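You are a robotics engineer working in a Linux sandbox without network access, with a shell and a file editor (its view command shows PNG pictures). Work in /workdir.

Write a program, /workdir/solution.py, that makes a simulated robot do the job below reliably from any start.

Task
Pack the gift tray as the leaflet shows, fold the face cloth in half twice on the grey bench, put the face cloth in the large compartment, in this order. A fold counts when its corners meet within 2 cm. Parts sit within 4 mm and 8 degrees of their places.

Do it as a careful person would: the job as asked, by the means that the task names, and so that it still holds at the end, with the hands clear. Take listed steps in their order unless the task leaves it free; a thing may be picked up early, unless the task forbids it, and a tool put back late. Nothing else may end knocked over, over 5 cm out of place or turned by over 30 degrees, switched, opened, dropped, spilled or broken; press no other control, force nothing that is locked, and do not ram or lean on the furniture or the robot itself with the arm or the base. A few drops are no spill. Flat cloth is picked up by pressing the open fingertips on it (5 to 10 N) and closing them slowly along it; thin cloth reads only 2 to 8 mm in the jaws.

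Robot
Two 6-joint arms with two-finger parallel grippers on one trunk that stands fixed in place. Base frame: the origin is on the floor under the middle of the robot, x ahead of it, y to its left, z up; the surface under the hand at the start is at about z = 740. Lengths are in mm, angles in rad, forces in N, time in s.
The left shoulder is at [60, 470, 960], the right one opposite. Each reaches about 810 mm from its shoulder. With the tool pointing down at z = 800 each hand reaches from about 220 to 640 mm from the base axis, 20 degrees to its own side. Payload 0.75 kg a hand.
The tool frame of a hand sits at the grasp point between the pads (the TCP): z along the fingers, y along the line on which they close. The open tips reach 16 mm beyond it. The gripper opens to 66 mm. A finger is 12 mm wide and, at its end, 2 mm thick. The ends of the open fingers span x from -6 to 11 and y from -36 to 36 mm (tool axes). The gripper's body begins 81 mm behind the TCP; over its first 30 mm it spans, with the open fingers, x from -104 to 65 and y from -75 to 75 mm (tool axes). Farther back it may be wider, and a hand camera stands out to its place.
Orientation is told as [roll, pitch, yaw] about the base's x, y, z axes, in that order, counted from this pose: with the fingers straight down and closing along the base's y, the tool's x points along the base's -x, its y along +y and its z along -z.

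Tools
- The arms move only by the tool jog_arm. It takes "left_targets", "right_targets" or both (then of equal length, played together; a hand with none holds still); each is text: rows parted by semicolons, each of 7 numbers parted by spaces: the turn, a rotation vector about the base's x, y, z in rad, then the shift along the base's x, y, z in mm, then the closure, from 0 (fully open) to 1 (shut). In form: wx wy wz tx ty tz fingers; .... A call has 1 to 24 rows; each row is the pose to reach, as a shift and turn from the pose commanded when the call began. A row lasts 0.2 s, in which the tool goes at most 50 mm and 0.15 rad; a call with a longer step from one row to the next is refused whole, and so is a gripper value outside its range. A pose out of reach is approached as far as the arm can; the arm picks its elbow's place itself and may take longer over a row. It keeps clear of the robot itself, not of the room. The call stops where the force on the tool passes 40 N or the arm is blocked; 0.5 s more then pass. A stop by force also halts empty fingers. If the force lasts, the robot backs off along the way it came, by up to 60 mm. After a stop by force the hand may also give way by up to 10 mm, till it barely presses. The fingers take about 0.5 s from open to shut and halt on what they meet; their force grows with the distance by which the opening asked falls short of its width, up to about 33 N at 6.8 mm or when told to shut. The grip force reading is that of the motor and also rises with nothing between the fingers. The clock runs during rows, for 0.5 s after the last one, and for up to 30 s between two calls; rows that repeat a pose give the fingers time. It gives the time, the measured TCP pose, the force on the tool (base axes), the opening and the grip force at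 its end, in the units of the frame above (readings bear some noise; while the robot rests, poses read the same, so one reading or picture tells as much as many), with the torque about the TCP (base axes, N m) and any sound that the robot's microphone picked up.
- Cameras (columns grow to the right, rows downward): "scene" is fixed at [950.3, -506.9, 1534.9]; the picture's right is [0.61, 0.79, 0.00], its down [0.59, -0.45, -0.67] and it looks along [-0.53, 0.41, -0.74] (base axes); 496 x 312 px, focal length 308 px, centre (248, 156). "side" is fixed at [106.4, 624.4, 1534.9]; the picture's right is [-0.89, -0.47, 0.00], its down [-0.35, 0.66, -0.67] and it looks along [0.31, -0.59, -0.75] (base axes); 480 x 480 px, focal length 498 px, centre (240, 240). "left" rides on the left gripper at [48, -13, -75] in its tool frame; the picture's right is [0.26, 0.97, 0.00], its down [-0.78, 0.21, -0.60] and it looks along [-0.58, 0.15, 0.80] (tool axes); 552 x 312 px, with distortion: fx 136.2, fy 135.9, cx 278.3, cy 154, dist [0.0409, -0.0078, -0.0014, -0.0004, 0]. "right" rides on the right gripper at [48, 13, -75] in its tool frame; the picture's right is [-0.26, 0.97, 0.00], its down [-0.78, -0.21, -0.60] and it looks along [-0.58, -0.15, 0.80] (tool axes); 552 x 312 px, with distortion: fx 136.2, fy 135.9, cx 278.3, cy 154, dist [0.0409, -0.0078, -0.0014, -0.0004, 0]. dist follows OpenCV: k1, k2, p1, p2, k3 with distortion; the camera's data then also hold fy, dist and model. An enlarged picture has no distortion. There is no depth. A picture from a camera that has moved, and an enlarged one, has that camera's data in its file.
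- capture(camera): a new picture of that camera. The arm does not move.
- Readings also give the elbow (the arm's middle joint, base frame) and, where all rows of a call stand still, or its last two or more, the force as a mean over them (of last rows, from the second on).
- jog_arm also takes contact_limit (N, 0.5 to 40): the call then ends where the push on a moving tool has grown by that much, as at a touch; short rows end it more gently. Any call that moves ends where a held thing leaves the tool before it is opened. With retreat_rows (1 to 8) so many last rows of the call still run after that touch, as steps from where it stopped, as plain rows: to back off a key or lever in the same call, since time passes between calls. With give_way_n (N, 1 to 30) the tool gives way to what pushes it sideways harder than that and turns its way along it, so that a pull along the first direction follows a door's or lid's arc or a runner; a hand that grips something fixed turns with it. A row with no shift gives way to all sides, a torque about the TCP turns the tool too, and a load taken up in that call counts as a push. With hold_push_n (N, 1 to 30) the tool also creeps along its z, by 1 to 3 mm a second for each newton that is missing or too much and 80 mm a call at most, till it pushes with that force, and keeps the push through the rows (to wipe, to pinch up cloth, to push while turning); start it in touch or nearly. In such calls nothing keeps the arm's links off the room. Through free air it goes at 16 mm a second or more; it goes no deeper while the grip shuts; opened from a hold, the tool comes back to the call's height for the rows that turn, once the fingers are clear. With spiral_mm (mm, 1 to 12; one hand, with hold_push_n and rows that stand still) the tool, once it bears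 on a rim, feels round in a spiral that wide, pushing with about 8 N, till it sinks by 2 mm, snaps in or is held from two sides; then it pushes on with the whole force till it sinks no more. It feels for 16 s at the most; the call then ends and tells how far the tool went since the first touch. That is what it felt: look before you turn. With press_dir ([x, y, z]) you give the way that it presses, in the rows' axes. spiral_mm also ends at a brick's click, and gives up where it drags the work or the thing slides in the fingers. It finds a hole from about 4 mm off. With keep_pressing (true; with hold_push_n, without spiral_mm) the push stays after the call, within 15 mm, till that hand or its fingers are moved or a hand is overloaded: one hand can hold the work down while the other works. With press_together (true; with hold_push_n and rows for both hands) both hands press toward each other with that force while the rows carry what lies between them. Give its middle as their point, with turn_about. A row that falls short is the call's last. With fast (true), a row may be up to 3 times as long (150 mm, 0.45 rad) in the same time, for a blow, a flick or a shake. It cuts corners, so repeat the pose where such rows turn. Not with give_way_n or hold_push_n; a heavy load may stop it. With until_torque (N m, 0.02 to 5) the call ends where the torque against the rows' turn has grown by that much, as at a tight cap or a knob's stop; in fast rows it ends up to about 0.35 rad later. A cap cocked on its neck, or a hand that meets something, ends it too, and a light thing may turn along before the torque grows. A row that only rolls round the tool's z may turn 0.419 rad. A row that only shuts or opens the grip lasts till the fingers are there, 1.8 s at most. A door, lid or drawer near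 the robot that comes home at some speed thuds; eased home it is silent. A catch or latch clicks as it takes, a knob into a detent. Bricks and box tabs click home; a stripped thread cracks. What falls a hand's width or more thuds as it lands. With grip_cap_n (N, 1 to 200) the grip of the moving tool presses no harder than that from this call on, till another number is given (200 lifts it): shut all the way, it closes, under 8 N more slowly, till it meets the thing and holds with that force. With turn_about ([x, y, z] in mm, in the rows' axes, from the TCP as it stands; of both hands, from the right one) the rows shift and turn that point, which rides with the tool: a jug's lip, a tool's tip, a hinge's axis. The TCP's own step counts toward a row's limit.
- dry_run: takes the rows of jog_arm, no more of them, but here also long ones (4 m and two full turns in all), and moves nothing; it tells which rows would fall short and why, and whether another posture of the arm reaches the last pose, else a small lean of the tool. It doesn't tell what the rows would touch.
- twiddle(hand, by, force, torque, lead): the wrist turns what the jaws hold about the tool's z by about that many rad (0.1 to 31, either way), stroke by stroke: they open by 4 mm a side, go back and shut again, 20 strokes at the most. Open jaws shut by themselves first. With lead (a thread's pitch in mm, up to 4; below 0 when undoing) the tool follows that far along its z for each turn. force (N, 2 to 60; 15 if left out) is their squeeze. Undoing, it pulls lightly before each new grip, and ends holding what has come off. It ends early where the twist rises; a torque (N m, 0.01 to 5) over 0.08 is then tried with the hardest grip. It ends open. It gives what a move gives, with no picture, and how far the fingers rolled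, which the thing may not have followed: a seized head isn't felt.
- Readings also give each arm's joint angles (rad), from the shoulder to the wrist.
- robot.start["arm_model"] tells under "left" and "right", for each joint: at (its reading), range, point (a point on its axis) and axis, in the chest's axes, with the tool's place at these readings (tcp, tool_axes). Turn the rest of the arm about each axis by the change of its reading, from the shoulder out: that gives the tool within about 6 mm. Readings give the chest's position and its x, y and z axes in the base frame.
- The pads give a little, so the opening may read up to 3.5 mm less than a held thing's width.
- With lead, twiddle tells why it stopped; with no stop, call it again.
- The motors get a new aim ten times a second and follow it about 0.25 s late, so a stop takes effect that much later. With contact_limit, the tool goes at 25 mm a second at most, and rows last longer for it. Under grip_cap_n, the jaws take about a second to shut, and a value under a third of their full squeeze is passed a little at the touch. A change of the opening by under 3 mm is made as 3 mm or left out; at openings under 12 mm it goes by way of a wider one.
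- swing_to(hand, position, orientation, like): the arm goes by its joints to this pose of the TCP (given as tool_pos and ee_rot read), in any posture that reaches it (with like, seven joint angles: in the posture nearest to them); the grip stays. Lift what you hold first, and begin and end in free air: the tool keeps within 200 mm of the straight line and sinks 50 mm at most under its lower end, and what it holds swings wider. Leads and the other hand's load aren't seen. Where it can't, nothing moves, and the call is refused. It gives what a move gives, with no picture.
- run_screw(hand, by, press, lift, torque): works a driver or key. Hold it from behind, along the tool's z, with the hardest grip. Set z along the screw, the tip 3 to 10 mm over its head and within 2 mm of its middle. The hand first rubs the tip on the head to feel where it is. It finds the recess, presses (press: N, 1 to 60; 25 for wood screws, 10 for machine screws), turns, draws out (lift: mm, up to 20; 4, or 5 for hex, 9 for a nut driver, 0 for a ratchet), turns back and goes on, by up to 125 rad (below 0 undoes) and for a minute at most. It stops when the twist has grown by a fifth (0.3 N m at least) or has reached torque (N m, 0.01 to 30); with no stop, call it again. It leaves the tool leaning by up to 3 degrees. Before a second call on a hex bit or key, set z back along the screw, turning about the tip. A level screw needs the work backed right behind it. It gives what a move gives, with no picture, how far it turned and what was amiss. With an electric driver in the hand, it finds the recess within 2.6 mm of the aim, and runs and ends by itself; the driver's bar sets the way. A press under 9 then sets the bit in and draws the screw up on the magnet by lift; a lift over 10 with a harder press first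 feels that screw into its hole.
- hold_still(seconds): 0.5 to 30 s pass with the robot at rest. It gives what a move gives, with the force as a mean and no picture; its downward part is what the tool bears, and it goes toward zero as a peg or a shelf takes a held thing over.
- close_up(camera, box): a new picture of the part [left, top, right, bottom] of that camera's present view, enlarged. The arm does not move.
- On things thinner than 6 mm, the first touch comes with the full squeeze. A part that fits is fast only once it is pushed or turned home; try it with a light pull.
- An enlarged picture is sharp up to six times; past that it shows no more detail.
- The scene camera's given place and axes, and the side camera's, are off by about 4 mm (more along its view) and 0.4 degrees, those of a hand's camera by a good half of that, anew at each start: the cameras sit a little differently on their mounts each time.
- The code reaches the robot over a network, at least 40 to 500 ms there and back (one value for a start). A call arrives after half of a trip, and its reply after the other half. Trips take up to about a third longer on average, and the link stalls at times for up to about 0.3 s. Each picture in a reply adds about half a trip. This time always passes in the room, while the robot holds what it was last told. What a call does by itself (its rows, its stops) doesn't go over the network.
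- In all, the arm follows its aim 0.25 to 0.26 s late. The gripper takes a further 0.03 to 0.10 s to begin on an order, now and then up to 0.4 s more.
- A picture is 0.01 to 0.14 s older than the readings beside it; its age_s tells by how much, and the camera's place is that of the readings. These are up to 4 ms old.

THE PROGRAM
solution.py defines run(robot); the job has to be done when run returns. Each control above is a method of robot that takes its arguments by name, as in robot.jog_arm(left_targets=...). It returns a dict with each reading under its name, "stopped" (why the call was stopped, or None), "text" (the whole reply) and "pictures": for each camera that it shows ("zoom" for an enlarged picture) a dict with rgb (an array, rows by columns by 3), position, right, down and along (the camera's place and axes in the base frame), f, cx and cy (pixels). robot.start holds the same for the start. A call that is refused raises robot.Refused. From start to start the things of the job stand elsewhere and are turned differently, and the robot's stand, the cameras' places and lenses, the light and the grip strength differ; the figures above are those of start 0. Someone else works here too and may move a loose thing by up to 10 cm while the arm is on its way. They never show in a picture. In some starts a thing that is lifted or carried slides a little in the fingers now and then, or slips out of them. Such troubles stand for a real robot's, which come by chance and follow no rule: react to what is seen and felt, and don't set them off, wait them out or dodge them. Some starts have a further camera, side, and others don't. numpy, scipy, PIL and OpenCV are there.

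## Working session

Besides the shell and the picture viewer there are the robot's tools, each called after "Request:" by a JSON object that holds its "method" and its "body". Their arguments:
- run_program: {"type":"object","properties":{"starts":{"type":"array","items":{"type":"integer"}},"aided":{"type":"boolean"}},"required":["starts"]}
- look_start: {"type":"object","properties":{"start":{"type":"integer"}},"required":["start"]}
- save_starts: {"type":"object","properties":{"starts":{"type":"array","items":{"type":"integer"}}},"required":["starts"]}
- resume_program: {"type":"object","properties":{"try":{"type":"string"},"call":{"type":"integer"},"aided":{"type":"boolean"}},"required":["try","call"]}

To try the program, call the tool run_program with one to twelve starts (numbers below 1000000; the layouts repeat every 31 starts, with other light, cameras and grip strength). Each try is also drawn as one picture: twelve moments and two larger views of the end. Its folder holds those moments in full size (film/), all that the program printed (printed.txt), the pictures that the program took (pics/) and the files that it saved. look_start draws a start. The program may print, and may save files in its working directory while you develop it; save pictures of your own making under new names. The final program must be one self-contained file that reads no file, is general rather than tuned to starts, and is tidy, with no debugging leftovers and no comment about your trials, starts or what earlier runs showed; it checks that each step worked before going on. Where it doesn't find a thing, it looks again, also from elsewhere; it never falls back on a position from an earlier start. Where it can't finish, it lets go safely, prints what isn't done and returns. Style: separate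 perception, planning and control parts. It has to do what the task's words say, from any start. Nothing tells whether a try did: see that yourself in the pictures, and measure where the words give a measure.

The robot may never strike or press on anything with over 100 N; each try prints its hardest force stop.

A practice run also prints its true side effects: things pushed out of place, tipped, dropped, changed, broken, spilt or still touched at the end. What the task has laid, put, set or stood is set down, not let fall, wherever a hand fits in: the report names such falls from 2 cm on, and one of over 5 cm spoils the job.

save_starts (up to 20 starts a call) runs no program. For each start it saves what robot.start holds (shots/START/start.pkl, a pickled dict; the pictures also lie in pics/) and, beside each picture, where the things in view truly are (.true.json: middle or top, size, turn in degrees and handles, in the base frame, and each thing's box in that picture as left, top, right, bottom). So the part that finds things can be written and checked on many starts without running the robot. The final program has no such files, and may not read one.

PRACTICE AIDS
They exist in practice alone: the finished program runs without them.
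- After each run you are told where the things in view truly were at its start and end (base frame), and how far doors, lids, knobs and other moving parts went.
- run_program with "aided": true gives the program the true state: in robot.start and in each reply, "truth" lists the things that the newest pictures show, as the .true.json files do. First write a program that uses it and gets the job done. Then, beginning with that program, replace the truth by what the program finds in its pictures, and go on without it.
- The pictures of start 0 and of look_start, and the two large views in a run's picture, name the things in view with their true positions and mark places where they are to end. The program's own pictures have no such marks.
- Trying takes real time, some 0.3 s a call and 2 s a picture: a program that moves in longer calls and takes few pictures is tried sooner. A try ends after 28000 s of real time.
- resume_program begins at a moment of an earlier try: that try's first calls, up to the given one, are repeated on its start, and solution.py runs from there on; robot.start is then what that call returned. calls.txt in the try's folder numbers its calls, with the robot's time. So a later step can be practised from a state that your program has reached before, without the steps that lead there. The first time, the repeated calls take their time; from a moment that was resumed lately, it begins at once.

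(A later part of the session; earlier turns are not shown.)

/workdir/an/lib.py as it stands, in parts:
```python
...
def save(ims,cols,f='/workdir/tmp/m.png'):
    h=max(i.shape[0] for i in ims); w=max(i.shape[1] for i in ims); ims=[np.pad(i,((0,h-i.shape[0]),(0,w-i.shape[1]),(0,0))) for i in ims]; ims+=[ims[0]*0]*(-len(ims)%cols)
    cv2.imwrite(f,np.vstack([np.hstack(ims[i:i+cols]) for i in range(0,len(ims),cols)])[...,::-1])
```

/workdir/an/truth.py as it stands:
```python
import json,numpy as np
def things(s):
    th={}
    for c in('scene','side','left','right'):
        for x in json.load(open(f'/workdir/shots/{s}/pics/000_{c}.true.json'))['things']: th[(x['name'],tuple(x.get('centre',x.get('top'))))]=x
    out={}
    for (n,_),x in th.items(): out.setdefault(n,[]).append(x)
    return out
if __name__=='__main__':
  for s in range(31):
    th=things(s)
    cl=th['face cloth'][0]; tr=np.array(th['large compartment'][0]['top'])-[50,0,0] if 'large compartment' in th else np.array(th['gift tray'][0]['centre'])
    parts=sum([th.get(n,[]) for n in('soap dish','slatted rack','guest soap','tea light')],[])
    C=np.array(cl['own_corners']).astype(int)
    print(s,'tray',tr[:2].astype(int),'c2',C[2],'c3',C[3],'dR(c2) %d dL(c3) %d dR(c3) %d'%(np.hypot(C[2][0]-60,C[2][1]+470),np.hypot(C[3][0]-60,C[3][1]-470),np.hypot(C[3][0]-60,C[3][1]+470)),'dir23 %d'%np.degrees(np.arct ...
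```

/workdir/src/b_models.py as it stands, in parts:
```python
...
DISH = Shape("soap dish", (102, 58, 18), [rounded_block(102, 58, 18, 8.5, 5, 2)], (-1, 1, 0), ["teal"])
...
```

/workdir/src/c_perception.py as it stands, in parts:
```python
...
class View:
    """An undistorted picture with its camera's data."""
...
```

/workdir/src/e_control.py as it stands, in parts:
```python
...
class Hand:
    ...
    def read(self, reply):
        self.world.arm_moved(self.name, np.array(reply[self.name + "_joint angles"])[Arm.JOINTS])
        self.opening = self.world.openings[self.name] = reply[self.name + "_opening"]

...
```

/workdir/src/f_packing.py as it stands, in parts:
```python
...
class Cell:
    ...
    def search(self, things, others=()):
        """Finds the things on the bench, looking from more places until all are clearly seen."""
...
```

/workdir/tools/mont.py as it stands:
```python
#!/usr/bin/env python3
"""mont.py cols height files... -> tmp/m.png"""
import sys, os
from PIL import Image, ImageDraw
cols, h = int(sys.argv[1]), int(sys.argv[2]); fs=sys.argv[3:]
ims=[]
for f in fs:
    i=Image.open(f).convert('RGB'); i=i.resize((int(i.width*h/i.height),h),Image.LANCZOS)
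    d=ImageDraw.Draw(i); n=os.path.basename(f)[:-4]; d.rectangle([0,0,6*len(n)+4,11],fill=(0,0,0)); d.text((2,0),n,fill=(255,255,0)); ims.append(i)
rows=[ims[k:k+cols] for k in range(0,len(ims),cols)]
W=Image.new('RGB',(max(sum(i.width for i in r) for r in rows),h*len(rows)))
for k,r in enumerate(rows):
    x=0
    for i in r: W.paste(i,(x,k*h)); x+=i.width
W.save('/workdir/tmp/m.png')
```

Request:
{"method": "run_program", "body": {"starts": [1,14,23,11], "aided": true}}

```text
start 1: the program ran to its end; ended at 433 s after 300 calls; force stops 1, the hardest at 44 N; side effects: none; picture: runs/018_start1/film.png
truly, at the start (base frame, mm): soap dish middle [349.0, 65.0, 749.0], turned -109.0 degrees; slatted rack middle [299.0, 367.0, 751.0], turned 72.0 degrees; guest soap middle [381.0, 183.0, 751.0], turned 92.0 degrees; tea light middle [555.0, 147.0, 752.0], turned 179.0 degrees; tea light middle [391.0, 319.0, 752.0], turned 161.0 degrees; face cloth middle [504.0, -153.0, 761.0], its own corners [[531.0, -80.0, 746.0], [451.0, -139.0, 743.0], [477.0, -294.0, 743.0], [597.0, -98.0, 745.0]], 35% lying open; grey bench top [632.0, -152.0, 740.0], turned -90.0 degrees; large compartment top [477.0, -452.0, 744.0], turned -90.0 degrees
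truly, at the end (base frame, mm): soap dish middle [330.0, -447.0, 756.0], turned -91.0 degrees; slatted rack middle [332.0, -451.0, 762.0], turned -91.0 degrees; guest soap middle [333.0, -453.0, 785.0], turned 88.0 degrees; tea light middle [331.0, -526.0, 780.0], turned 119.0 degrees; tea light middle [331.0, -529.0, 756.0], turned -47.0 degrees; face cloth middle [504.0, -153.0, 761.0], its own corners [[531.0, -80.0, 746.0], [451.0, -139.0, 743.0], [477.0, -294.0, 743.0], [597.0, -98.0, 745.0]], 35% lying open; grey bench top [632.0, -152.0, 740.0], turned -90.0 degrees; large compartment top [473.0, -449.0, 744.0], turned -90.0 degrees; gift tray middle [423.0, -449.0, 754.0], turned -90.0 degrees

start 14: the program ran to its end; ended at 400 s after 330 calls; force stops 0; side effects: none; picture: runs/018_start14/film.png
truly, at the start (base frame, mm): soap dish middle [422.0, 76.0, 749.0], turned -70.0 degrees; slatted rack middle [348.0, 407.0, 751.0], turned -141.0 degrees; guest soap middle [583.0, 315.0, 751.0], turned 39.0 degrees; tea light middle [414.0, 229.0, 752.0], turned -108.0 degrees; tea light middle [451.0, 541.0, 752.0], turned 50.0 degrees; face cloth middle [582.0, 5.0, 763.0], its own corners [[588.0, 81.0, 746.0], [537.0, -3.0, 743.0], [613.0, -132.0, 743.0], [651.0, 85.0, 744.0]], 31% lying open; grey bench top [682.0, -2.0, 740.0], turned -90.0 degrees; large compartment top [527.0, -302.0, 744.0], turned -90.0 degrees; gift tray middle [477.0, -302.0, 754.0], turned -90.0 degrees
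truly, at the end (base frame, mm): soap dish middle [372.0, -302.0, 753.0], turned -90.0 degrees; slatted rack middle [374.0, -301.0, 759.0], turned 90.0 degrees; guest soap middle [373.0, -302.0, 782.0], turned -90.0 degrees; tea light middle [373.0, -382.0, 756.0], turned -140.0 degrees; tea light middle [374.0, -221.0, 756.0], turned -9.0 degrees; face cloth middle [582.0, 5.0, 763.0], its own corners [[588.0, 81.0, 746.0], [537.0, -3.0, 743.0], [613.0, -132.0, 743.0], [651.0, 85.0, 744.0]], 31% lying open; grey bench top [682.0, -2.0, 740.0], turned -90.0 degrees; large compartment top [517.0, -301.0, 744.0], turned -90.0 degrees; gift tray middle [467.0, -301.0, 754.0], turned -90.0 degrees

start 23: the program ran to its end; ended at 229 s after 183 calls; force stops 0; side effects: none; picture: runs/018_start23/film.png
truly, at the start (base frame, mm): soap dish middle [409.0, 30.0, 749.0], turned 7.0 degrees; slatted rack middle [327.0, 191.0, 751.0], turned 144.0 degrees; guest soap middle [489.0, 143.0, 751.0], turned -27.0 degrees; tea light middle [368.0, -106.0, 752.0], turned 163.0 degrees; tea light middle [435.0, 334.0, 752.0], turned 76.0 degrees; face cloth middle [507.0, -135.0, 760.0], its own corners [[511.0, -58.0, 745.0], [449.0, -135.0, 743.0], [502.0, -277.0, 743.0], [593.0, -59.0, 744.0]], 35% lying open; grey bench top [632.0, -152.0, 740.0], turned -90.0 degrees; large compartment top [477.0, -452.0, 744.0], turned -90.0 degrees; gift tray middle [427.0, -452.0, 754.0], turned -90.0 degrees; gift leaflet middle [705.0, -50.0, 873.0], turned -90.0 degrees
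truly, at the end (base frame, mm): soap dish middle [332.0, -454.0, 756.0], turned 90.0 degrees; slatted rack middle [331.0, -451.0, 762.0], turned 89.0 degrees; guest soap middle [489.0, 143.0, 751.0], turned -27.0 degrees; tea light middle [368.0, -106.0, 752.0], turned 163.0 degrees; tea light middle [435.0, 334.0, 752.0], turned 76.0 degrees; face cloth middle [507.0, -135.0, 760.0], its own corners [[511.0, -58.0, 745.0], [449.0, -135.0, 743.0], [502.0, -277.0, 743.0], [593.0, -59.0, 744.0]], 35% lying open; grey bench top [632.0, -152.0, 740.0], turned -90.0 degrees; large compartment top [476.0, -452.0, 744.0], turned -90.0 degrees; gift tray middle [426.0, -452.0, 754.0], turned -90.0 degrees

start 11: the program ran to its end; ended at 380 s after 317 calls; force stops 0; side effects: none; picture: runs/018_start11/film.png
truly, at the start (base frame, mm): soap dish middle [661.0, 160.0, 749.0], turned 180.0 degrees; slatted rack middle [433.0, 351.0, 751.0], turned -54.0 degrees; guest soap middle [534.0, 427.0, 751.0], turned 79.0 degrees; tea light middle [524.0, 232.0, 752.0], turned 161.0 degrees; tea light middle [543.0, 169.0, 752.0], turned -166.0 degrees; face cloth middle [566.0, -45.0, 762.0], its own corners [[570.0, 34.0, 743.0], [516.0, -53.0, 743.0], [584.0, -185.0, 743.0], [647.0, 34.0, 745.0]], 33% lying open; grey bench top [682.0, -52.0, 740.0], turned -90.0 degrees; large compartment top [527.0, -352.0, 744.0], turned -90.0 degrees; gift tray middle [477.0, -352.0, 754.0], turned -90.0 degrees
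truly, at the end (base frame, mm): soap dish middle [383.0, -352.0, 753.0], turned 90.0 degrees; slatted rack middle [384.0, -352.0, 759.0], turned -90.0 degrees; guest soap middle [384.0, -353.0, 782.0], turned 90.0 degrees; tea light middle [385.0, -432.0, 756.0], turned -48.0 degrees; tea light middle [385.0, -273.0, 756.0], turned -174.0 degrees; face cloth middle [566.0, -45.0, 762.0], its own corners [[570.0, 34.0, 743.0], [516.0, -53.0, 743.0], [584.0, -185.0, 743.0], [647.0, 34.0, 745.0]], 33% lying open; grey bench top [682.0, -52.0, 740.0], turned -90.0 degrees; large compartment top [528.0, -352.0, 744.0], turned -90.0 degrees; gift tray middle [478.0, -352.0, 754.0], turned -90.0 degrees
```

```bash
cd /workdir; for s in 1 14 23 11; do tail -1 runs/018_start$s/out.txt; done; cat runs/018_start1/out.txt | cut -c1-170
```

```text
real 591 sim 433
real 562 sim 400
real 328 sim 229
real 530 sim 380
   fit n1 left ['ngers'] q=[1.] surprise 3
   fit n2 right ['ngers'] q=[0.98] surprise 5
   fit n9 right [' tray'] q=[0.99] surprise 0 err [ 2.7 -0.   0. ]
   fit n11 right [' tray'] q=[0.96] surprise 1 err [ 3.7 -0.4  0. ]
   fit n21 right [' dish'] q=[0.93] surprise 4 err [-0.4  4.3 -0. ]
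  line [ 36.57  21.3  -80.81   0.05   0.06   0.16]
   fit n24 right [' dish'] q=[0.66] surprise 10 err [-1.5  2.1 -0. ]
  line [-1.15 -0.58  3.63  0.    0.   -0.  ]
   fit n28 right [' dish'] q=[0.79] surprise 0 err [-1.6  1.9 -0. ]
  line [-0.88 -0.35  1.83 -0.   -0.01  0.01]
  down right soap dish [-1.15 -0.91 -4.18 -0.   -0.01  0.01]
  shut [-1.32 -1.33 -4.08 -0.01 -0.01  0.01] 57.2
   fit n34 right [' dish'] q=[0.78] surprise 3 err [-1.1  1.3  1.5]
   fit n36 right [' dish'] q=[0.92] surprise 1 err [1.5 2.4 1.8]
   fit n36 right [' dish', ' tray'] q=[0.9  0.98] surprise 1 err [2.4 2.3 2. ] err [1.  0.3 0. ]
  line [ -5.54  -7.23 -44.47   0.     0.01  -0.04]
   fit n40 right [' dish'] q=[0.9] surprise 0 err [1.7 1.1 1.2]
   fit n40 right [' dish', ' tray'] q=[0.93 0.98] surprise 1 err [0.9 0.9 1.2] err [0.6 0.2 0. ]
  line [ 1.46  1.02  0.33 -0.01  0.01  0.  ]
   fit n43 right [' dish'] q=[0.95] surprise 0 err [1.3 1.1 2.5]
   fit n43 right [' dish', ' tray'] q=[0.95 0.98] surprise 0 err [1.4 0.9 2.4] err [0.6 0.2 0. ]
  line [ 1.01 -0.06  0.15  0.    0.01  0.  ]
  in [-1.48  0.23 -2.25  0.   -0.    0.  ]
  end [ 0.08  0.15 -2.17 -0.    0.01  0.  ]
   fit n49 right [' dish', ' tray'] q=[0.97 0.99] surprise 2 err [1.8 1.5 1.3] err [1.1 1.4 0. ]
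seated [-1.45  0.93  1.27] [-0.96  1.69  0.65]
   fit n54 left [' rack'] q=[0.94] surprise 0 err [-6.5 -1.1  0.5]
  line [  7.71  -1.7  -90.97   0.05   0.01  -0.01]
   fit n56 left [' rack'] q=[0.97] surprise 4 err [2.6 7.8 0.5]
  line [ 3.78  6.07  0.1   3.15 -0.02 -0.01]
   fit n61 left [' rack'] q=[0.96] surprise 4 err [ 0.9 10.1  0.5]
  line [ 1.69  0.56  1.41 -0.    0.03 -0.  ]
  down left slatted rack [ 1.73 -0.32 -0.39  0.    0.02 -0.  ]
  shut [ 2.11 -0.47  0.12  0.    0.03 -0.  ] 47.0
   fit n66 left [' rack'] q=[0.96] surprise 1 err [-0.2  8.6 -0.6]
   fit n69 left [' rack'] q=[0.9] surprise 0 err [12.9  8.5  2.6]
relay [296.71 -56.   740.  ] [-2.26  0.96 -1.54  0.    0.    0.01]
   fit n74 left [' rack'] q=[0.97] surprise 1 err [12.6  9.5  0.5]
   fit n77 right [' rack'] q=[0.98] surprise 19 err [6.3 4.9 0.6]
  line [-11.35  -2.73 -82.84   0.06   0.01  -0.  ]
   fit n79 right [' rack'] q=[0.96] surprise 3 err [5.3 4.  0.6]
  line [-1.48 -0.56  0.46  0.   -0.    0.  ]
  down right slatted rack [-1.54 -0.86 -1.36  0.   -0.    0.  ]
  shut [-1.15 -0.18 -0.65 -0.    0.    0.  ] 47.0
   fit n84 right [' rack'] q=[0.98] surprise 0 err [ 5.2  3.4 -1.9]
   fit n86 right [' rack'] q=[0.8] surprise 0 err [6.2 0.6 0.9]
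   fit n86 right [' rack', ' tray'] q=[0.8  0.97] surprise 1 err [5.2 0.4 0.7] err [ 4.8 -4.7 -0. ]
  line [ -3.05  -2.8  -23.34  -0.    -0.    -0.02]
   fit n88 right [' rack'] q=[0.98] surprise 0 err [ 5.4 -0.5  0.6]
   fit n88 right [' rack', ' tray'] q=[0.98 1.  ] surprise 2 err [ 5.3 -0.6  1.1] err [ 4.5 -4.4 -0.1]
  line [-0.43  0.33 -0.78  0.01  0.   -0.01]
  in [-1.89 -0.34 -2.41  0.01 -0.01 -0.  ]
  end [-2.05  0.23 -2.71 -0.   -0.01 -0.  ]
   fit n94 right [' rack', ' tray'] q=[0.96 1.  ] surprise 5 err [ 7.3 -1.   0.8] err [ 6.7 -4.4 -0.1]
seated [-0.84 -1.3   1.42] [-0.36  0.18  0.1 ]
   fit n99 left [' soap'] q=[0.73] surprise 1 err [ 4.3  3.1 -0. ]
  line [ 31.01  16.6  -79.82  -0.02   0.02  -0.  ]
   fit n103 left [' soap'] q=[0.92] surprise 5 err [ 2.1  5.1 -0. ]
  line [-1.93  1.83  1.91  0.03 -0.   -0.  ]
   fit n105 left [' soap'] q=[0.96] surprise 1 err [1.9 5.1 0. ]
  line [ 0.07 -1.01  2.   -0.    0.01 -0.02]
  down left guest soap [-0.59  0.51 -1.77  0.    0.01 -0.01]
  shut [-0.75  0.66 -1.55  0.    0.01 -0.01] 42.9
   fit n110 left [' soap'] q=[0.73] surprise 0 err [ 4.   4.5 -0.3]
   fit n112 left [' soap'] q=[0.34] surprise 0 err [5.1 4.8 2. ]
   fit n112 left [' soap'] q=[0.36] surprise 0 err [5.1 4.8 1.8]
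   fit n112 left [' soap'] q=[0.36] surprise 0 err [ 4.7  4.4 -1.9]
  hold not seen
relay [294. -56. 740.] [-1.71  2.76 -0.52 -0.    0.    0.01]
   fit n117 left [' soap'] q=[0.92] surprise 0 err [4.8 5.1 0. ]
   fit n120 right [' soap'] q=[0.97] surprise 0 err [4.9 5.1 0. ]
  line [  3.45   3.57 -77.9   -0.     0.02   0.01]
   fit n122 right [' soap'] q=[0.85] surprise 1 err [4.6 4.8 0. ]
  line [-1.6  -0.88 -0.18 -0.   -0.   -0.  ]
  down right guest soap [-1.46 -0.1   0.11  0.   -0.   -0.  ]
  shut [-1.86 -0.12  0.11 -0.   -0.01 -0.  ] 42.9
   fit n127 right [' soap'] q=[0.84] surprise 0 err [3.9 4.7 0.4]
   fit n129 right [' soap'] q=[0.82] surprise 0 err [ 6.6 -0.2  1.3]
   fit n129 right [' soap', ' tray'] q=[0.82 0.98] surprise 0 err [ 7.2 -0.3  1.4] err [ 6.6 -3.4 -0.1]
  line [ -3.43  -0.73 -14.62   0.01  -0.    -0.02]
   fit n133 right [' soap'] q=[0.94] surprise 0 err [6.9 0.8 0.8]
   fit n133 right [' soap', ' tray'] q=[0.94 0.98] surprise 0 err [7.  0.7 1. ] err [ 6.5 -3.3 -0.1]
  line [ 1.73 -0.55  1.82 -0.    0.02  0.01]
   fit n136 right [' soap'] q=[0.93] surprise 0 err [7.5 0.6 0.9]
   fit n136 right [' soap', ' tray'] q=[0.93 0.99] surprise 0 err [7.2 0.5 0.9] err [ 6.4 -3.3 -0.1]
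  line [ 0.45 -0.41  1.91  0.    0.01  0.01]
  in [-1.9  -0.6  -1.99  0.01  0.    0.01]
  end [-1.29 -0.48 -1.97 -0.01  0.01  0.  ]
   fit n142 right [' soap', ' tray'] q=[0.95 0.99] surprise 3 err [ 6.1 -1.4  1.1] err [ 5.2 -4.  -0.1]
seated [-0.04 -0.67  2.35] [0.18 0.66 0.79]
   fit n147 left ['light'] q=[1.] surprise 1 err [ 3.4  4.1 -0. ]
  line [ 21.55  23.04 -86.28   0.01   0.01   0.01]
   fit n151 left ['light'] q=[0.93] surprise 1 err [2.3 4.8 0. ]
  line [-1.31  0.17  2.74  0.01  0.01  0.01]
  down left tea light [-1.71 -0.4  -1.82  0.01  0.    0.01]
  shut [-1.39 -0.38 -1.27 -0.01 -0.    0.01] 36.5
   fit n156 left ['light'] q=[0.88] surprise 0 err [2.1 5.3 0. ]
   fit n158 left ['light'] q=[1.] surprise 0 err [5.6 6.3 1.1]
relay [292.69 -56.   740.  ] [-1.16  1.22 -1.46 -0.01  0.    0.01]
   fit n163 left ['light'] q=[0.99] surprise 1 err [3.8 6.4 0. ]
   fit n166 right ['light'] q=[0.96] surprise 1 err [3.6 5.6 0. ]
  line [  0.97   0.12 -82.08   0.01   0.01  -0.01]
   fit n168 right ['light'] q=[0.89] surprise 2 err [3.  4.9 0. ]
  line [-1.64 -0.16  1.37 -0.01 -0.    0.01]
  down right tea light [ 0.17  1.05  0.32 -0.01 -0.    0.01]
  shut [-0.24  1.03  0.32 -0.01 -0.    0.01] 36.5
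   fit n173 right ['light'] q=[0.87] surprise 0 err [3.  4.4 0.1]
   fit n176 right ['light'] q=[1.] surprise 0 err [ 7.2 -1.2  2.2]
   fit n176 right ['light', ' tray'] q=[1.   0.96] surprise 4 err [ 6.2 -0.9  2.8] err [ 6.5 -2.7 -0.1]
  line [ -1.75  -2.19 -36.72   0.01  -0.     0.03]
   fit n180 right ['light'] q=[0.95] surprise 1 err [ 6.4 -1.2  2.7]
   fit n180 right ['light', ' tray'] q=[1.   0.98] surprise 1 err [ 6.  -0.9  3.1] err [ 6.4 -2.7 -0.1]
  line [ 2.34 -1.31  1.04 -0.    0.01 -0.01]
   fit n183 right ['light'] q=[0.92] surprise 0 err [ 7.  -1.2  2.5]
   fit n183 right ['light', ' tray'] q=[0.92 1.  ] surprise 0 err [ 6.9 -1.2  2.5] err [ 6.4 -2.7 -0.1]
  line [-0.59  0.    1.64  0.   -0.   -0.01]
  in [-1.67 -0.02 -2.55 -0.   -0.01 -0.01]
  end [-1.16 -0.12 -2.26 -0.   -0.01 -0.01]
   fit n189 right ['light', ' tray'] q=[0.95 0.98] surprise 8 err [ 5.8 -1.4  4.5] err [ 6.2 -1.9 -0.2]
seated [-1.8  -1.72  4.96] [0.92 2.43 0.28]
   fit n191 right ['light'] q=[0.91] surprise 2 err [ 5.5 -1.3  4.9]
  line [ -1.76  -3.27 -89.61  -0.    -0.    -0.01]
   fit n193 right ['light'] q=[0.88] surprise 3 err [ 5.2 -1.4  4.3]
  line [-0.32  0.25  0.48  0.01 -0.   -0.  ]
  down right tea light [-0.95  1.28 -3.87  0.   -0.01  0.  ]
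  shut [-1.35  2.83 -2.84  0.01 -0.01  0.01] 45.6
LOST tea light [ 335.34 -536.71  761.16   -0.01    0.01   -0.01] 45.6
   fit n211 left ['light'] q=[1.] surprise 0 err [ 1.2  6.5 -0. ]
  line [  5.23  -7.15 -78.38  -1.58   0.03   0.05]
   fit n214 left ['light'] q=[0.92] surprise 1 err [ 2.3  6.6 -0. ]
  line [ 1.25  0.88 -1.35  0.01  0.02  0.01]
  down left tea light [ 2.28 -4.33  5.07  0.01  0.03  0.01]
  shut [ 0.92  0.6   3.59 -0.01  0.02  0.03] 36.5
   fit n221 left ['light'] q=[0.91] surprise 2 err [ 3.   5.2 -0.8]
   fit n224 left ['light'] q=[0.9] surprise 0 err [5.1 3.4 0.7]
relay [294.09 -56.   740.  ] [ 1.11 -0.62 -4.68 -0.    0.   -0.01]
   fit n230 left ['light'] q=[1.] surprise 1 err [3.7 4.7 0. ]
   fit n233 right ['light'] q=[0.96] surprise 1 err [3.1 4.1 0. ]
  line [  1.18   2.72 -80.47   0.     0.01   0.  ]
   fit n235 right ['light'] q=[0.] surprise 0 err [-12.9 -72.9   0. ]
LOST tea light [291.63 -55.51 776.4    1.05   0.     0.  ] 65.9
   fit n240 right ['light'] q=[1.] surprise 7 err [4.1 3.7 0. ]
   fit n245 right ['light'] q=[1.] surprise 1 err [ 3.7  4.2 -0. ]
  line [  4.02   3.61 -81.51  -0.     0.01  -0.  ]
   fit n247 right ['light'] q=[0.88] surprise 2 err [3.  3.1 0. ]
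  line [-1.34 -0.89  0.52  0.   -0.   -0.  ]
  down right tea light [-1.11 -0.53 -0.4   0.   -0.    0.  ]
  shut [-1.48 -0.83 -0.4   0.   -0.    0.  ] 36.5
   fit n252 right ['light'] q=[0.9] surprise 1 err [3.3 2.7 0.3]
   fit n255 right ['light'] q=[1.] surprise 0 err [ 5.9 -0.   2.2]
   fit n255 right ['light', ' tray'] q=[1.   0.94] surprise 9 err [ 4.  -2.4  2.8] err [ 5.  -4.4 -0.2]
  line [ -5.21   1.95 -42.88   0.01   0.     0.04]
   fit n259 right ['light'] q=[0.76] surprise 16 err [ 4.9 -4.7 -0.3]
   fit n259 right ['light', ' tray'] q=[0.79 0.88] surprise 3 err [ 3.9 -4.2  0.3] err [ 4.1 -4.5 -0.2]
  line [ -0.15   1.95 -10.37  -0.    -0.01   0.04]
STOP 260 stopped in row 4 (right hand): the force on the tool passed its limit at 44 N (the readings are from after the stop); the commanded pose is now the measured one
LOST tea light [ 332.19 -530.74  806.     -1.58    0.      0.05] 36.5
STOP 262 stopped in row 7 (right hand): the force on the tool changed by as much as was asked; the commanded pose now lies on the row's line, as far along as the tool got
TROUBLE the tea light is out of reach
PACKED at call 292
left [ 1.02  0.7  -0.52 -4.19 -0.7   4.08] [-3.43  0.76  1.53]
right [-0.51 -0.08 -0.18  0.16 -0.62  0.39] [ 3.89  2.91 -2.4 ]
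heap [ 514.09 -175.63]
END at call 300
tray [ 427.17 -453.45  739.76] -0.014627699683743604
real 591 sim 433
```

```bash
cd /workdir && grep -v "fit n" runs/018_start23/out.txt | cut -c1-170 | tail -50;  tail -40 runs/018_start23/out.txt | cut -c1-170
```

```text
  line [ 29.47  11.65 -81.23  -0.03   0.     0.  ]
  line [-4.35 -2.71  7.27 -0.   -0.04 -0.01]
  line [1.33 0.03 1.92 0.   0.   0.  ]
  down right soap dish [ 1.35 -0.66 -2.65  0.    0.    0.  ]
  shut [ 1.42 -0.55 -1.75  0.    0.    0.  ] 57.1
  line [ -5.93  -9.36 -45.69   0.01   0.04  -0.02]
  line [-0.8   1.08  2.71  0.   -0.   -0.  ]
  line [ 1.09 -0.08  3.01  0.01  0.01 -0.01]
  in [-2.57 -0.52 -5.72  0.01 -0.01 -0.01]
  line [ 2.97  0.42 -5.84 -0.01  0.02  0.05]
  line [ 0.42  0.09 -0.1   0.01 -0.    0.  ]
  in [-0.87 -0.09 -3.16  0.   -0.01  0.01]
  end [-0.87 -0.09 -3.16  0.   -0.01  0.01]
seated [-2.7  -0.16  3.01] [ 0.14  2.95 -0.74]
  line [  3.16   2.41 -88.05   0.06  -0.02   0.01]
  line [ 0.27  0.66  2.2  -0.    0.   -0.  ]
  down left slatted rack [-0.9   0.89 -1.07 -0.   -0.    0.  ]
  shut [-0.75  0.74 -0.68 -0.    0.    0.  ] 47.0
relay [289.64 -28.   740.  ] [-0.2   1.21  0.87  0.   -0.01  0.01]
  line [-10.61   0.48 -85.19  -0.01   0.02   0.01]
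  line [-3.1  -0.24  1.67  0.   -0.01 -0.01]
  line [ 0.5  -0.22  3.76 -0.    0.01 -0.01]
  line [ 1.02  0.3  -2.07  0.    0.01  0.  ]
  down right slatted rack [ 2.   -0.58 -2.05 -0.    0.02  0.  ]
  shut [-0.64  0.82 -0.79  0.01  0.    0.01] 47.0
  line [ -5.01  -0.82 -17.38  -0.    -0.    -0.  ]
  line [-0.   -0.82  3.08 -0.01 -0.   -0.  ]
  in [-2.94 -0.89 -4.03 -0.01 -0.01 -0.  ]
  end [-2.16 -0.58 -3.5  -0.   -0.01  0.  ]
NOTE 103 right hand out of reach, approached as far as the arm can: row 1 (row 1: the arm can't take that pose from this posture; short by 0.0 mm and 0.052 rad)
seated [2.1  2.42 2.87] [-0.72  2.17 -0.6 ]
  line [ -1.75  -1.79 -89.5    0.    -0.    -0.01]
  line [ 0.43  0.4   4.5   0.    0.01 -0.01]
  line [-0.24 -0.5   1.34 -0.   -0.    0.01]
  down right slatted rack [-0.46 -0.91 -2.14  0.   -0.    0.01]
  shut [-0.3  -0.91 -1.34  0.   -0.    0.01] 57.1
LOST slatted rack [ 328.14 -450.9   764.25    1.55    0.     -0.01] 57.1
LOST slatted rack [ 608.24 -205.06  831.04   -0.92    0.55   -0.41] 66.0
TROUBLE the slatted rack is out of reach
PACKED at call 175
left [ 0.9   0.06 -0.39 -0.77 -0.14 -0.61] [ 0.03 -1.77  0.47]
right [-0.85 -0.51  0.59  1.72  0.28 -1.46] [0.5  0.61 4.31]
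heap [ 518.36 -156.11]
END at call 183
tray [ 423.58 -453.22  740.09] -0.0123554142697955
real 328 sim 229
   fit n84 right [' rack'] q=[0.87] surprise 0 err [0.9 1.  0.5]
  line [ 0.5  -0.22  3.76 -0.    0.01 -0.01]
   fit n87 right [' rack'] q=[0.92] surprise 0 err [0.8 0.9 0.5]
  line [ 1.02  0.3  -2.07  0.    0.01  0.  ]
  down right slatted rack [ 2.   -0.58 -2.05 -0.    0.02  0.  ]
  shut [-0.64  0.82 -0.79  0.01  0.    0.01] 47.0
   fit n93 right [' rack'] q=[0.89] surprise 1 err [ 0.3 -0.3  0.6]
   fit n95 right [' rack'] q=[0.82] surprise 11 err [-2.5 -0.4  3. ]
   fit n95 right [' rack', ' tray'] q=[0.84 0.94] surprise 2 err [-3.9 -0.2  2.1] err [-5.8 -0.6  0.1]
  line [ -5.01  -0.82 -17.38  -0.    -0.    -0.  ]
   fit n99 right [' rack'] q=[0.9] surprise 0 err [-3.8 -0.2  1.6]
   fit n99 right [' rack', ' tray'] q=[0.9  0.97] surprise 0 err [-3.9 -0.2  1.6] err [-5.8 -0.5  0.1]
  line [-0.   -0.82  3.08 -0.01 -0.   -0.  ]
  in [-2.94 -0.89 -4.03 -0.01 -0.01 -0.  ]
  end [-2.16 -0.58 -3.5  -0.   -0.01  0.  ]
NOTE 103 right hand out of reach, approached as far as the arm can: row 1 (row 1: the arm can't take that pose from this posture; short by 0.0 mm and 0.052 rad)
   fit n105 right [' rack', ' tray'] q=[0.92 1.  ] surprise 4 err [-4.1  0.9 -0.5] err [-4.4 -1.4  0.1]
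seated [2.1  2.42 2.87] [-0.72  2.17 -0.6 ]
   fit n107 right [' rack'] q=[0.96] surprise 1 err [-4.2  0.7 -0.2]
  line [ -1.75  -1.79 -89.5    0.    -0.    -0.01]
   fit n110 right [' rack'] q=[0.84] surprise 1 err [-4.2  0.8  0.3]
  line [ 0.43  0.4   4.5   0.    0.01 -0.01]
   fit n114 right [' rack'] q=[0.85] surprise 0 err [-4.2  0.8  0.4]
  line [-0.24 -0.5   1.34 -0.   -0.    0.01]
  down right slatted rack [-0.46 -0.91 -2.14  0.   -0.    0.01]
  shut [-0.3  -0.91 -1.34  0.   -0.    0.01] 57.1
LOST slatted rack [ 328.14 -450.9   764.25    1.55    0.     -0.01] 57.1
   fit n147 right [' rack'] q=[0.31] surprise 9 err [414.4 178.4 -10.5]
   fit n147 right [' rack'] q=[0.41] surprise 0 err [448.9 153.4 -10.5]
LOST slatted rack [ 608.24 -205.06  831.04   -0.92    0.55   -0.41] 66.0
   fit n151 right [' rack'] q=[0.18] surprise 21 err [349.9 277.7 -10.5]
   fit n151 right [' rack'] q=[0.18] surprise 0 err [349.6 279.9 -10.5]
TROUBLE the slatted rack is out of reach
PACKED at call 175
left [ 0.9   0.06 -0.39 -0.77 -0.14 -0.61] [ 0.03 -1.77  0.47]
right [-0.85 -0.51  0.59  1.72  0.28 -1.46] [0.5  0.61 4.31]
heap [ 518.36 -156.11]
END at call 183
tray [ 423.58 -453.22  740.09] -0.0123554142697955
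real 328 sim 229
```

```bash
cd /workdir && for s in 14 11; do echo == $s; grep -v "fit n" runs/018_start$s/out.txt | grep -v "  line" | cut -c1-170 ; done
```

```text
== 14
  down left soap dish [ 0.1   0.83 -1.28  0.   -0.02 -0.  ]
  shut [-0.05  0.99 -1.28  0.   -0.02 -0.  ] 57.5
relay [349.96 -28.   740.  ] [-1.14  1.6  -4.17  0.01 -0.01 -0.  ]
  down right soap dish [-0.74 -1.04 -1.33 -0.01 -0.02  0.  ]
  shut [-0.43 -0.56 -0.55 -0.01 -0.01  0.  ] 57.5
  in [-0.29 -0.28 -2.34 -0.01 -0.03  0.01]
  end [-0.29 -0.28 -2.34 -0.01 -0.03  0.01]
seated [-0.92 -1.42  0.49] [-0.44  0.16  0.38]
  down left slatted rack [-1.1   1.05 -0.42  0.   -0.01  0.01]
  shut [-0.69  0.6   0.47  0.   -0.01  0.01] 47.4
STOP 97 stopped in row 7 (left hand): the held thing left the tool; the commanded pose is now the measured one
LOST slatted rack [347.05 332.33 791.2    0.27   0.01  -0.  ] 0.0
  down left slatted rack [-2.25  1.57 -1.55  0.01 -0.03  0.01]
  shut [ 3.42 -1.53  0.06 -0.   -0.01 -0.  ] 47.4
relay [348.6 -42.  740. ] [-1.35 -1.21 -2.02 -0.01 -0.01 -0.  ]
  down right slatted rack [-2.47 -2.6  -0.82  0.   -0.02 -0.  ]
  shut [ 1.98 -0.49 -1.11 -0.    0.    0.01] 47.4
  in [-2.18 -0.54 -3.33 -0.01 -0.03  0.  ]
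  end [-1.9  -0.15 -3.51 -0.   -0.03  0.  ]
seated [1.41 0.29 2.91] [-0.71  0.98 -0.16]
  down left guest soap [ 2.59 -0.91  0.67 -0.    0.   -0.01]
  shut [ 0.48  0.55  1.    0.   -0.01 -0.01] 43.4
relay [340.81 -70.   740.  ] [-0.57 -1.19 -1.26  0.   -0.01 -0.01]
  down right guest soap [ 1.03  1.8  -0.12  0.    0.01  0.  ]
  shut [1.28 2.16 1.83 0.   0.02 0.  ] 43.4
  in [-1.88 -1.52 -1.73 -0.01 -0.02 -0.01]
  end [ 0.61  0.27 -1.74 -0.   -0.   -0.  ]
seated [0.16 1.   1.31] [-0.32  0.31 -0.35]
  down left tea light [-1.74  3.29 -2.88 -0.   -0.01  0.03]
  shut [ 0.52 -2.65 -1.15  0.   -0.    0.01] 36.6
relay [339.78 -42.   740.  ] [-2.86  5.29 -1.78  0.01 -0.01  0.01]
  down right tea light [-1.95  0.94 -2.41 -0.    0.   -0.01]
  shut [ 2.38  1.17  0.32  0.01  0.02 -0.01] 36.7
  in [-1.12 -0.88 -2.91  0.   -0.03 -0.02]
  end [-0.44 -0.18 -2.91 -0.   -0.03 -0.01]
seated [-0.48  1.03  1.36] [-0.16 -0.38 -0.19]
  down left tea light [-0.78  0.63 -2.42  0.01 -0.01  0.  ]
  shut [-0.03  0.44 -1.03  0.01 -0.01  0.  ] 36.7
relay [339.79 -42.   740.  ] [-5.94 -1.43 -0.32  0.   -0.01  0.  ]
  down right tea light [-0.6  -0.43 -2.79 -0.   -0.01  0.  ]
  shut [-1.03 -0.42 -2.27 -0.   -0.01  0.  ] 36.6
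  in [-0.02 -0.56 -3.02 -0.01 -0.03 -0.01]
  end [-0.02 -0.56 -3.02 -0.01 -0.03 -0.01]
seated [1.43 0.38 1.9 ] [-0.05 -1.13  0.19]
PACKED at call 322
left [ 0.63  0.3   0.24 -1.47 -0.81  1.92] [-0.14  1.7   4.55]
right [ 0.95 -0.19 -0.23 -0.17 -1.4   3.79] [-2.49  0.19  0.28]
heap [555.63  53.15]
END at call 330
tray [ 471.36 -296.38  740.14] 0.010184358151450867
real 562 sim 400
== 11
LOST soap dish [688.03 163.71 773.91   0.01   0.76   0.02] 66.0
  down left soap dish [ 2.49 -1.96 -0.85  0.    0.   -0.02]
  shut [ 0.2  -0.95 -1.    0.   -0.01 -0.02] 57.8
relay [ 344.9 -154.   740. ] [-3.56  4.08 -0.5   0.   -0.01  0.01]
  down right soap dish [-0.39 -0.4  -2.68 -0.    0.01 -0.01]
  shut [-0.06 -0.15 -1.41 -0.    0.01 -0.01] 57.5
  in [ 1.22  0.91 -1.56  0.01  0.01 -0.01]
  end [ 0.96  0.   -1.58  0.    0.   -0.02]
seated [-1.53 -0.02  0.05] [-0.09  1.04  0.57]
  down left slatted rack [ 1.78  1.5  -0.22 -0.    0.02  0.  ]
  shut [ 0.81 -0.97  1.57  0.01  0.01 -0.01] 47.5
STOP 107 stopped in row 10 (left hand): the held thing left the tool; the commanded pose is now the measured one
LOST slatted rack [414.37 246.82 791.66  -0.25  -0.     0.01] 0.0
  down left slatted rack [-0.64  0.57 -0.67  0.   -0.   -0.  ]
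  shut [-0.27  0.37  0.15  0.   -0.   -0.  ] 47.2
relay [347.27 -28.   740.  ] [-0.72  0.74  0.9  -0.    0.    0.  ]
  down right slatted rack [ 0.05  1.83 -0.19  0.    0.01 -0.  ]
  shut [-0.41  2.15 -0.19  0.    0.01  0.  ] 47.5
  in [-2.62 -0.64 -3.39  0.   -0.01 -0.01]
  end [-2.16 -1.22 -3.02 -0.   -0.01 -0.01]
seated [0.35 0.23 1.67] [-0.05  0.65 -0.49]
  down left guest soap [-1.01 -1.15 -1.12 -0.01 -0.01  0.  ]
  shut [-1.39 -0.49 -1.12 -0.01 -0.01  0.  ] 43.2
relay [359.56 -42.   740.  ] [-2.83 -3.03  0.56 -0.01 -0.   -0.  ]
  down right guest soap [-2.54 -0.1  -2.72  0.    0.01  0.  ]
  shut [ 2.15  0.28 -1.78 -0.    0.03  0.  ] 43.2
  in [-0.99 -1.37 -1.39  0.   -0.02 -0.  ]
  end [-0.8  -0.67 -1.41  0.01 -0.02  0.  ]
seated [-0.28  0.07  1.99] [0.07 0.26 0.  ]
  down left tea light [-0.89  1.76 -2.51  0.    0.    0.01]
  shut [-0.65  2.23 -1.72  0.   -0.    0.01] 36.5
relay [359.29 -42.   740.  ] [ 1.18 -2.51 -0.03 -0.01  0.01 -0.  ]
  down right tea light [-1.   -2.34 -2.65  0.    0.01 -0.03]
  shut [ 1.91  3.48  0.98 -0.    0.02 -0.01] 36.8
  in [-0.36  0.03 -1.93  0.01 -0.   -0.02]
  end [-0.36  0.03 -1.93  0.01 -0.   -0.02]
seated [ 0.06 -1.37  1.22] [-0.   -1.06  0.06]
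  down left tea light [ 1.94 -1.44  2.26 -0.    0.01  0.01]
  shut [ 1.11 -0.96  2.55  0.    0.01  0.01] 36.5
STOP 274 stopped in row 11 (left hand): the held thing left the tool; the commanded pose is now the measured one
LOST tea light [379.61   0.52 798.12  -1.42  -0.    -0.  ] 0.0
  down right tea light [ 1.38 -0.38 -0.16  0.    0.02 -0.01]
  shut [ 2.23  0.81  1.42  0.    0.03 -0.01] 36.8
  in [-1.78  0.09 -3.33  0.01 -0.02 -0.  ]
  end [-1.96 -0.64 -3.79 -0.   -0.02 -0.01]
seated [ 0.59 -0.2   0.6 ] [ 1.24 -2.25  0.18]
PACKED at call 309
left [ 0.2   0.29 -0.18 -0.68 -1.33 -0.5 ] [0.97 0.74 0.26]
right [-1.01 -0.01 -0.15  1.03 -0.12 -0.17] [-1.39  0.27 -1.93]
heap [551.64 -41.51]
END at call 317
tray [ 482.06 -354.41  739.91] 0.008100176074574568
real 530 sim 380
```

```bash
cd /workdir && cat > an/zerr.py <<'E'
import re,sys,glob,numpy as np
np.set_printoptions(precision=1,suppress=True,linewidth=200)
for f in sys.argv[1:]:
    L=open(f+'/out.txt').read().split('\n'); out={}
    for i,l in enumerate(L):
        m=re.search(r"right \['(.*?)', ' tray'\].*err \[(.*?)\] err \[(.*?)\]",l)
        if m:
            e=np.array(m[2].split(),float)-np.array(m[3].split(),float)
            out.setdefault(m[1],[]).append(('S' if L[i+1].startswith('seated') else '')+str(e))
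    print(f)
    for k,v in out.items(): print('  ',k,*v)
E
python3 an/zerr.py runs/018_*; head -32 runs/018_start23/out.txt; python3 tools/mont.py 2 400 $(ls runs/018_start23/f0[3-5]*.jpg | tail -6)
```

```text
runs/018_start1
    dish [1.4 2.  2. ] [0.3 0.7 1.2] [0.8 0.7 2.4] S[0.7 0.1 1.3]
    rack [0.4 5.1 0.7] [0.8 3.8 1.2] S[0.6 3.4 0.9]
    soap [0.6 3.1 1.5] [0.5 4.  1.1] [0.8 3.8 1. ] S[0.9 2.6 1.2]
   light [-0.3  1.8  2.9] [-0.4  1.8  3.2] [0.5 1.5 2.6] S[-0.4  0.5  4.7] [-1.  2.  3.] [-0.2  0.3  0.5]
runs/018_start11
    dish [0.  0.1 2.4] [-0.5 -1.5  1.8] [-0.8 -1.7  1.7] S[ 0.8 -2.6  0.2]
    rack [0.3 1.2 0.1] [-0.3 -0.4 -0.2] [ 0.3 -0.9  1. ] S[ 0.6 -1.7  1.1]
    soap [0.3 0.1 0.7] [-0.6 -0.6  0.4] S[ 0.7 -1.8  1. ]
   light [ 1.3 -0.5  2.5] [ 1.1 -0.8  2.5] S[ 1.9 -1.5  1. ] [-0.7  0.5  1.8] [-0.9  0.3  3. ] [-1.4 -0.4  3.4] S[-0.3 -0.2  0.5]
runs/018_start14
    dish [-0.3  0.9  1.1] [-0.2  1.1  1.3] [0.3 1.2 0.7] [-0.7  0.5  0.9] [-1.   0.8  0.3] S[ 0.2 -0.7  0.6]
    rack [ 0.9 -1.   1.4] [-0.3 -1.3  1.7] [-0.2 -1.1  1.4] [2.3 0.2 0.9] S[ 0.1 -0.4  2.5]
    soap [-1.  -0.9  2.2] [-0.5 -1.   2. ] S[0.  0.2 0.5]
   light [0.8 0.5 1.3] [-0.6 -0.9  3. ] [-0.5 -0.4  3.2] [-0.1  0.1  3.2] [ 0.4 -0.6  3.6] S[1.4 0.2 1.4] [ 0.5 -0.8  2.2] [-0.5 -1.8  2.3] S[-1.4 -0.2  2. ]
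runs/018_start23
    dish [0.8 4.  1.3] [0.6 3.7 0.9] [-0.3  3.9  0.6] [1.9 3.4 0.4] [1.4 3.6 0.7] S[1.  0.6 0.1]
    rack [1.9 0.4 2. ] [1.9 0.3 1.5] S[ 0.3  2.3 -0.6]
   fit n1 left ['ngers'] q=[1.] surprise 1
   fit n2 right ['ngers'] q=[0.98] surprise 3
   fit n9 right [' tray'] q=[0.99] surprise 1 err [ 1.6  4.5 -0. ]
   fit n11 right [' tray'] q=[1.] surprise 2 err [1.1 4.4 0. ]
   fit n21 right [' dish'] q=[0.93] surprise 8 err [-0.6  6.  -0. ]
  line [ 29.47  11.65 -81.23  -0.03   0.     0.  ]
   fit n25 right [' dish'] q=[0.55] surprise 14 err [-2.5  4.1 -0. ]
  line [-4.35 -2.71  7.27 -0.   -0.04 -0.01]
   fit n27 right [' dish'] q=[0.72] surprise 0 err [-2.5  4.  -0. ]
  line [1.33 0.03 1.92 0.   0.   0.  ]
  down right soap dish [ 1.35 -0.66 -2.65  0.    0.    0.  ]
  shut [ 1.42 -0.55 -1.75  0.    0.    0.  ] 57.1
   fit n33 right [' dish'] q=[0.78] surprise 3 err [-2.9  3.4  1.7]
   fit n35 right [' dish'] q=[0.82] surprise 1 err [-6.7  6.6  2.3]
   fit n35 right [' dish', ' tray'] q=[0.83 0.94] surprise 3 err [-6.6  6.2  1.4] err [-7.4  2.2  0.1]
  line [ -5.93  -9.36 -45.69   0.01   0.04  -0.02]
   fit n39 right [' dish'] q=[0.82] surprise 0 err [-6.7  6.   1.4]
   fit n39 right [' dish', ' tray'] q=[0.84 0.81] surprise 1 err [-6.3  5.8  1. ] err [-6.9  2.1  0.1]
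  line [-0.8   1.08  2.71  0.   -0.   -0.  ]
   fit n42 right [' dish'] q=[0.84] surprise 0 err [-7.   6.   0.9]
   fit n42 right [' dish', ' tray'] q=[0.86 0.83] surprise 0 err [-7.1  6.   0.7] err [-6.8  2.1  0.1]
  line [ 1.09 -0.08  3.01  0.01  0.01 -0.01]
  in [-2.57 -0.52 -5.72  0.01 -0.01 -0.01]
   fit n46 right [' dish'] q=[0.88] surprise 2 err [-5.4  6.4  0.7]
   fit n46 right [' dish', ' tray'] q=[0.88 0.87] surprise 0 err [-5.6  6.4  0.5] err [-7.5  3.   0.1]
  line [ 2.97  0.42 -5.84 -0.01  0.02  0.05]
   fit n49 right [' dish'] q=[0.8] surprise 0 err [-6.   6.6  0.9]
   fit n49 right [' dish', ' tray'] q=[0.83 0.92] surprise 0 err [-6.   6.6  0.8] err [-7.4  3.   0.1]
  line [ 0.42  0.09 -0.1   0.01 -0.    0.  ]
  in [-0.87 -0.09 -3.16  0.   -0.01  0.01]
  end [-0.87 -0.09 -3.16  0.   -0.01  0.01]
   fit n54 right [' dish', ' tray'] q=[0.8 1. ] surprise 4 err [-6.1  6.4  0.2] err [-7.1  5.8  0.1]
```

View /workdir/tmp/m.png

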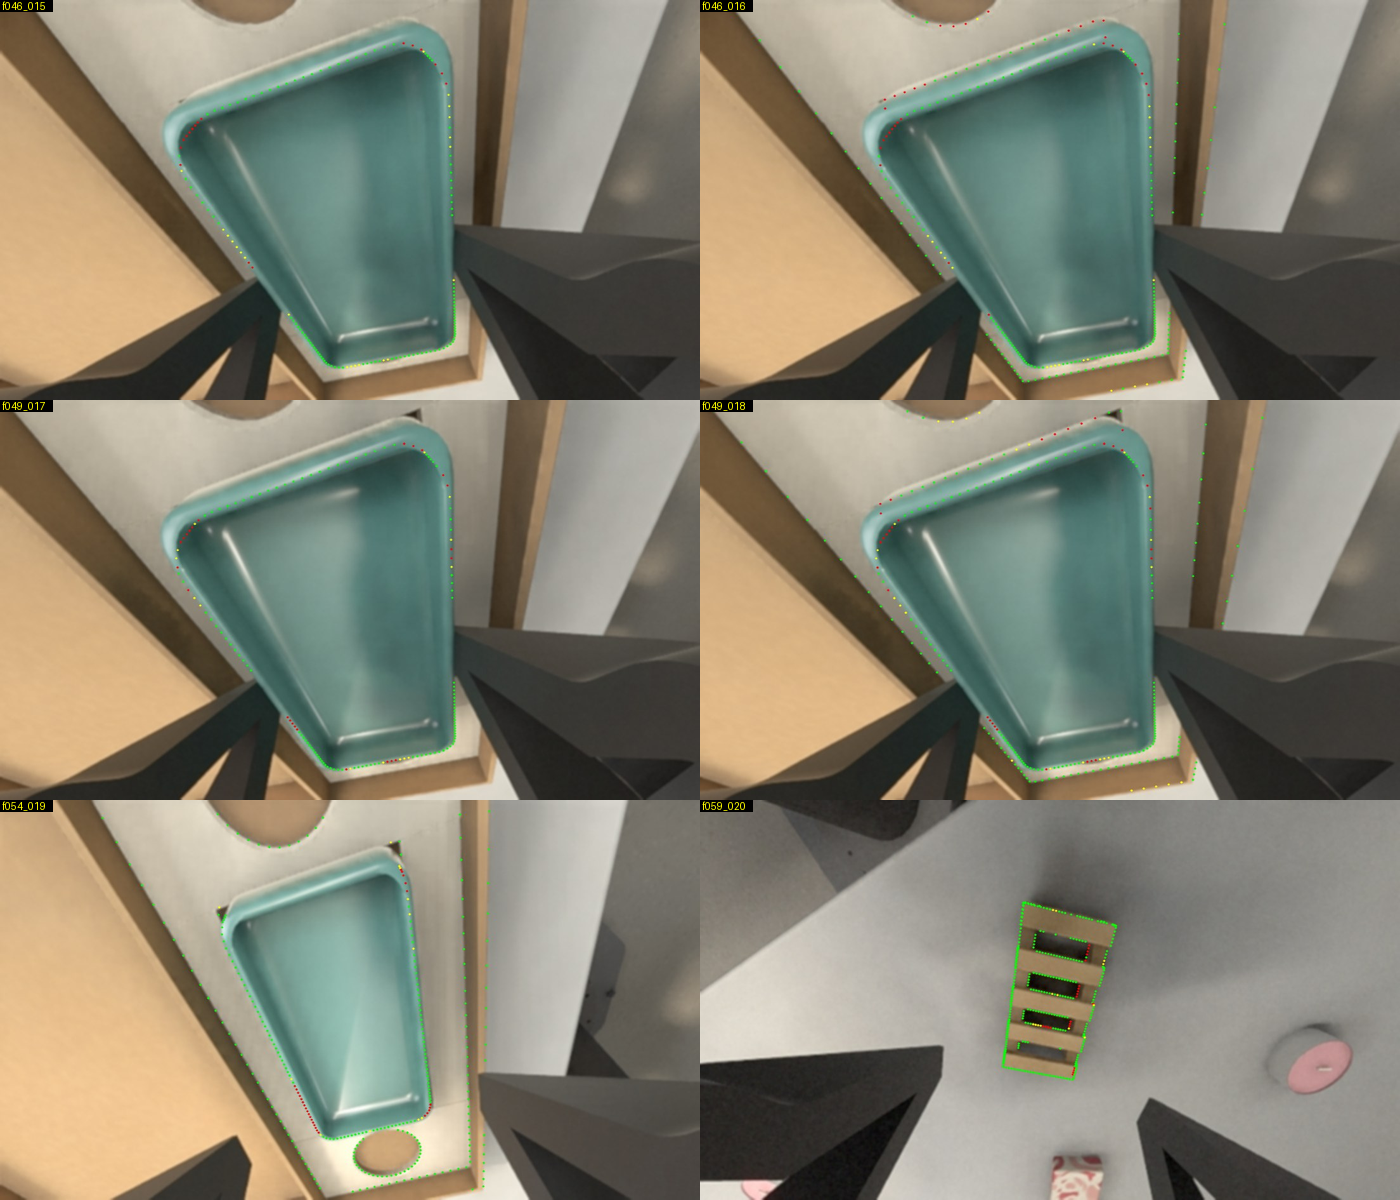

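```bash
cd /workdir && cat >> an/lib.py <<'E'
from PIL import Image
_logs={}
def runlog(run):
    if run not in _logs: _logs[run]=pickle.load(open(f'/workdir/runs/{run}/log.pkl','rb'))
    return _logs[run]
def load(run,n):
    ns=[x[0] for x in runlog(run) if x[1]=='close_up']
    f=sorted(glob.glob(f'/workdir/runs/{run}/pics/*_zoom.png'))[ns.index(n)]; j=json.load(open(f[:-4]+'.json')); j['rgb']=np.array(Image.open(f).convert('RGB')); return j
def fits(run): return pickle.load(open(f'/workdir/runs/{run}/fits.pkl','rb'))
E
cat > an/con.py <<'E'
from lib import *
ims=[]
for run,n in (('018_start23',25),('018_start23',49),('018_start1',24),('018_start1',43),('018_start14',None),('018_start11',None)):
    if n is None: n=[f[0] for f in fits(run) if len(f[4])==2][1]
    v=View('right',load(run,n)); c=(v.log-v.white)@DISH.contrast
    ims+=[v.rgb.astype(np.uint8),cv2.applyColorMap(((c+.1)/.6*255).clip(0,255).astype(np.uint8),cv2.COLORMAP_JET)[...,::-1]]
    print(v.rgb.shape,v.white)
save([cv2.resize(i,(480,271)) for i in ims],4)
E
cd an; python3 con.py
```

```text
(315, 552, 3) [5.18 5.17 5.1 ]
(315, 552, 3) [5.01 5.   4.93]
(315, 552, 3) [4.89 4.89 4.82]
(315, 552, 3) [5.02 5.02 4.95]
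(315, 552, 3) [4.84 4.83 4.81]
(315, 552, 3) [4.9  4.91 4.85]
```

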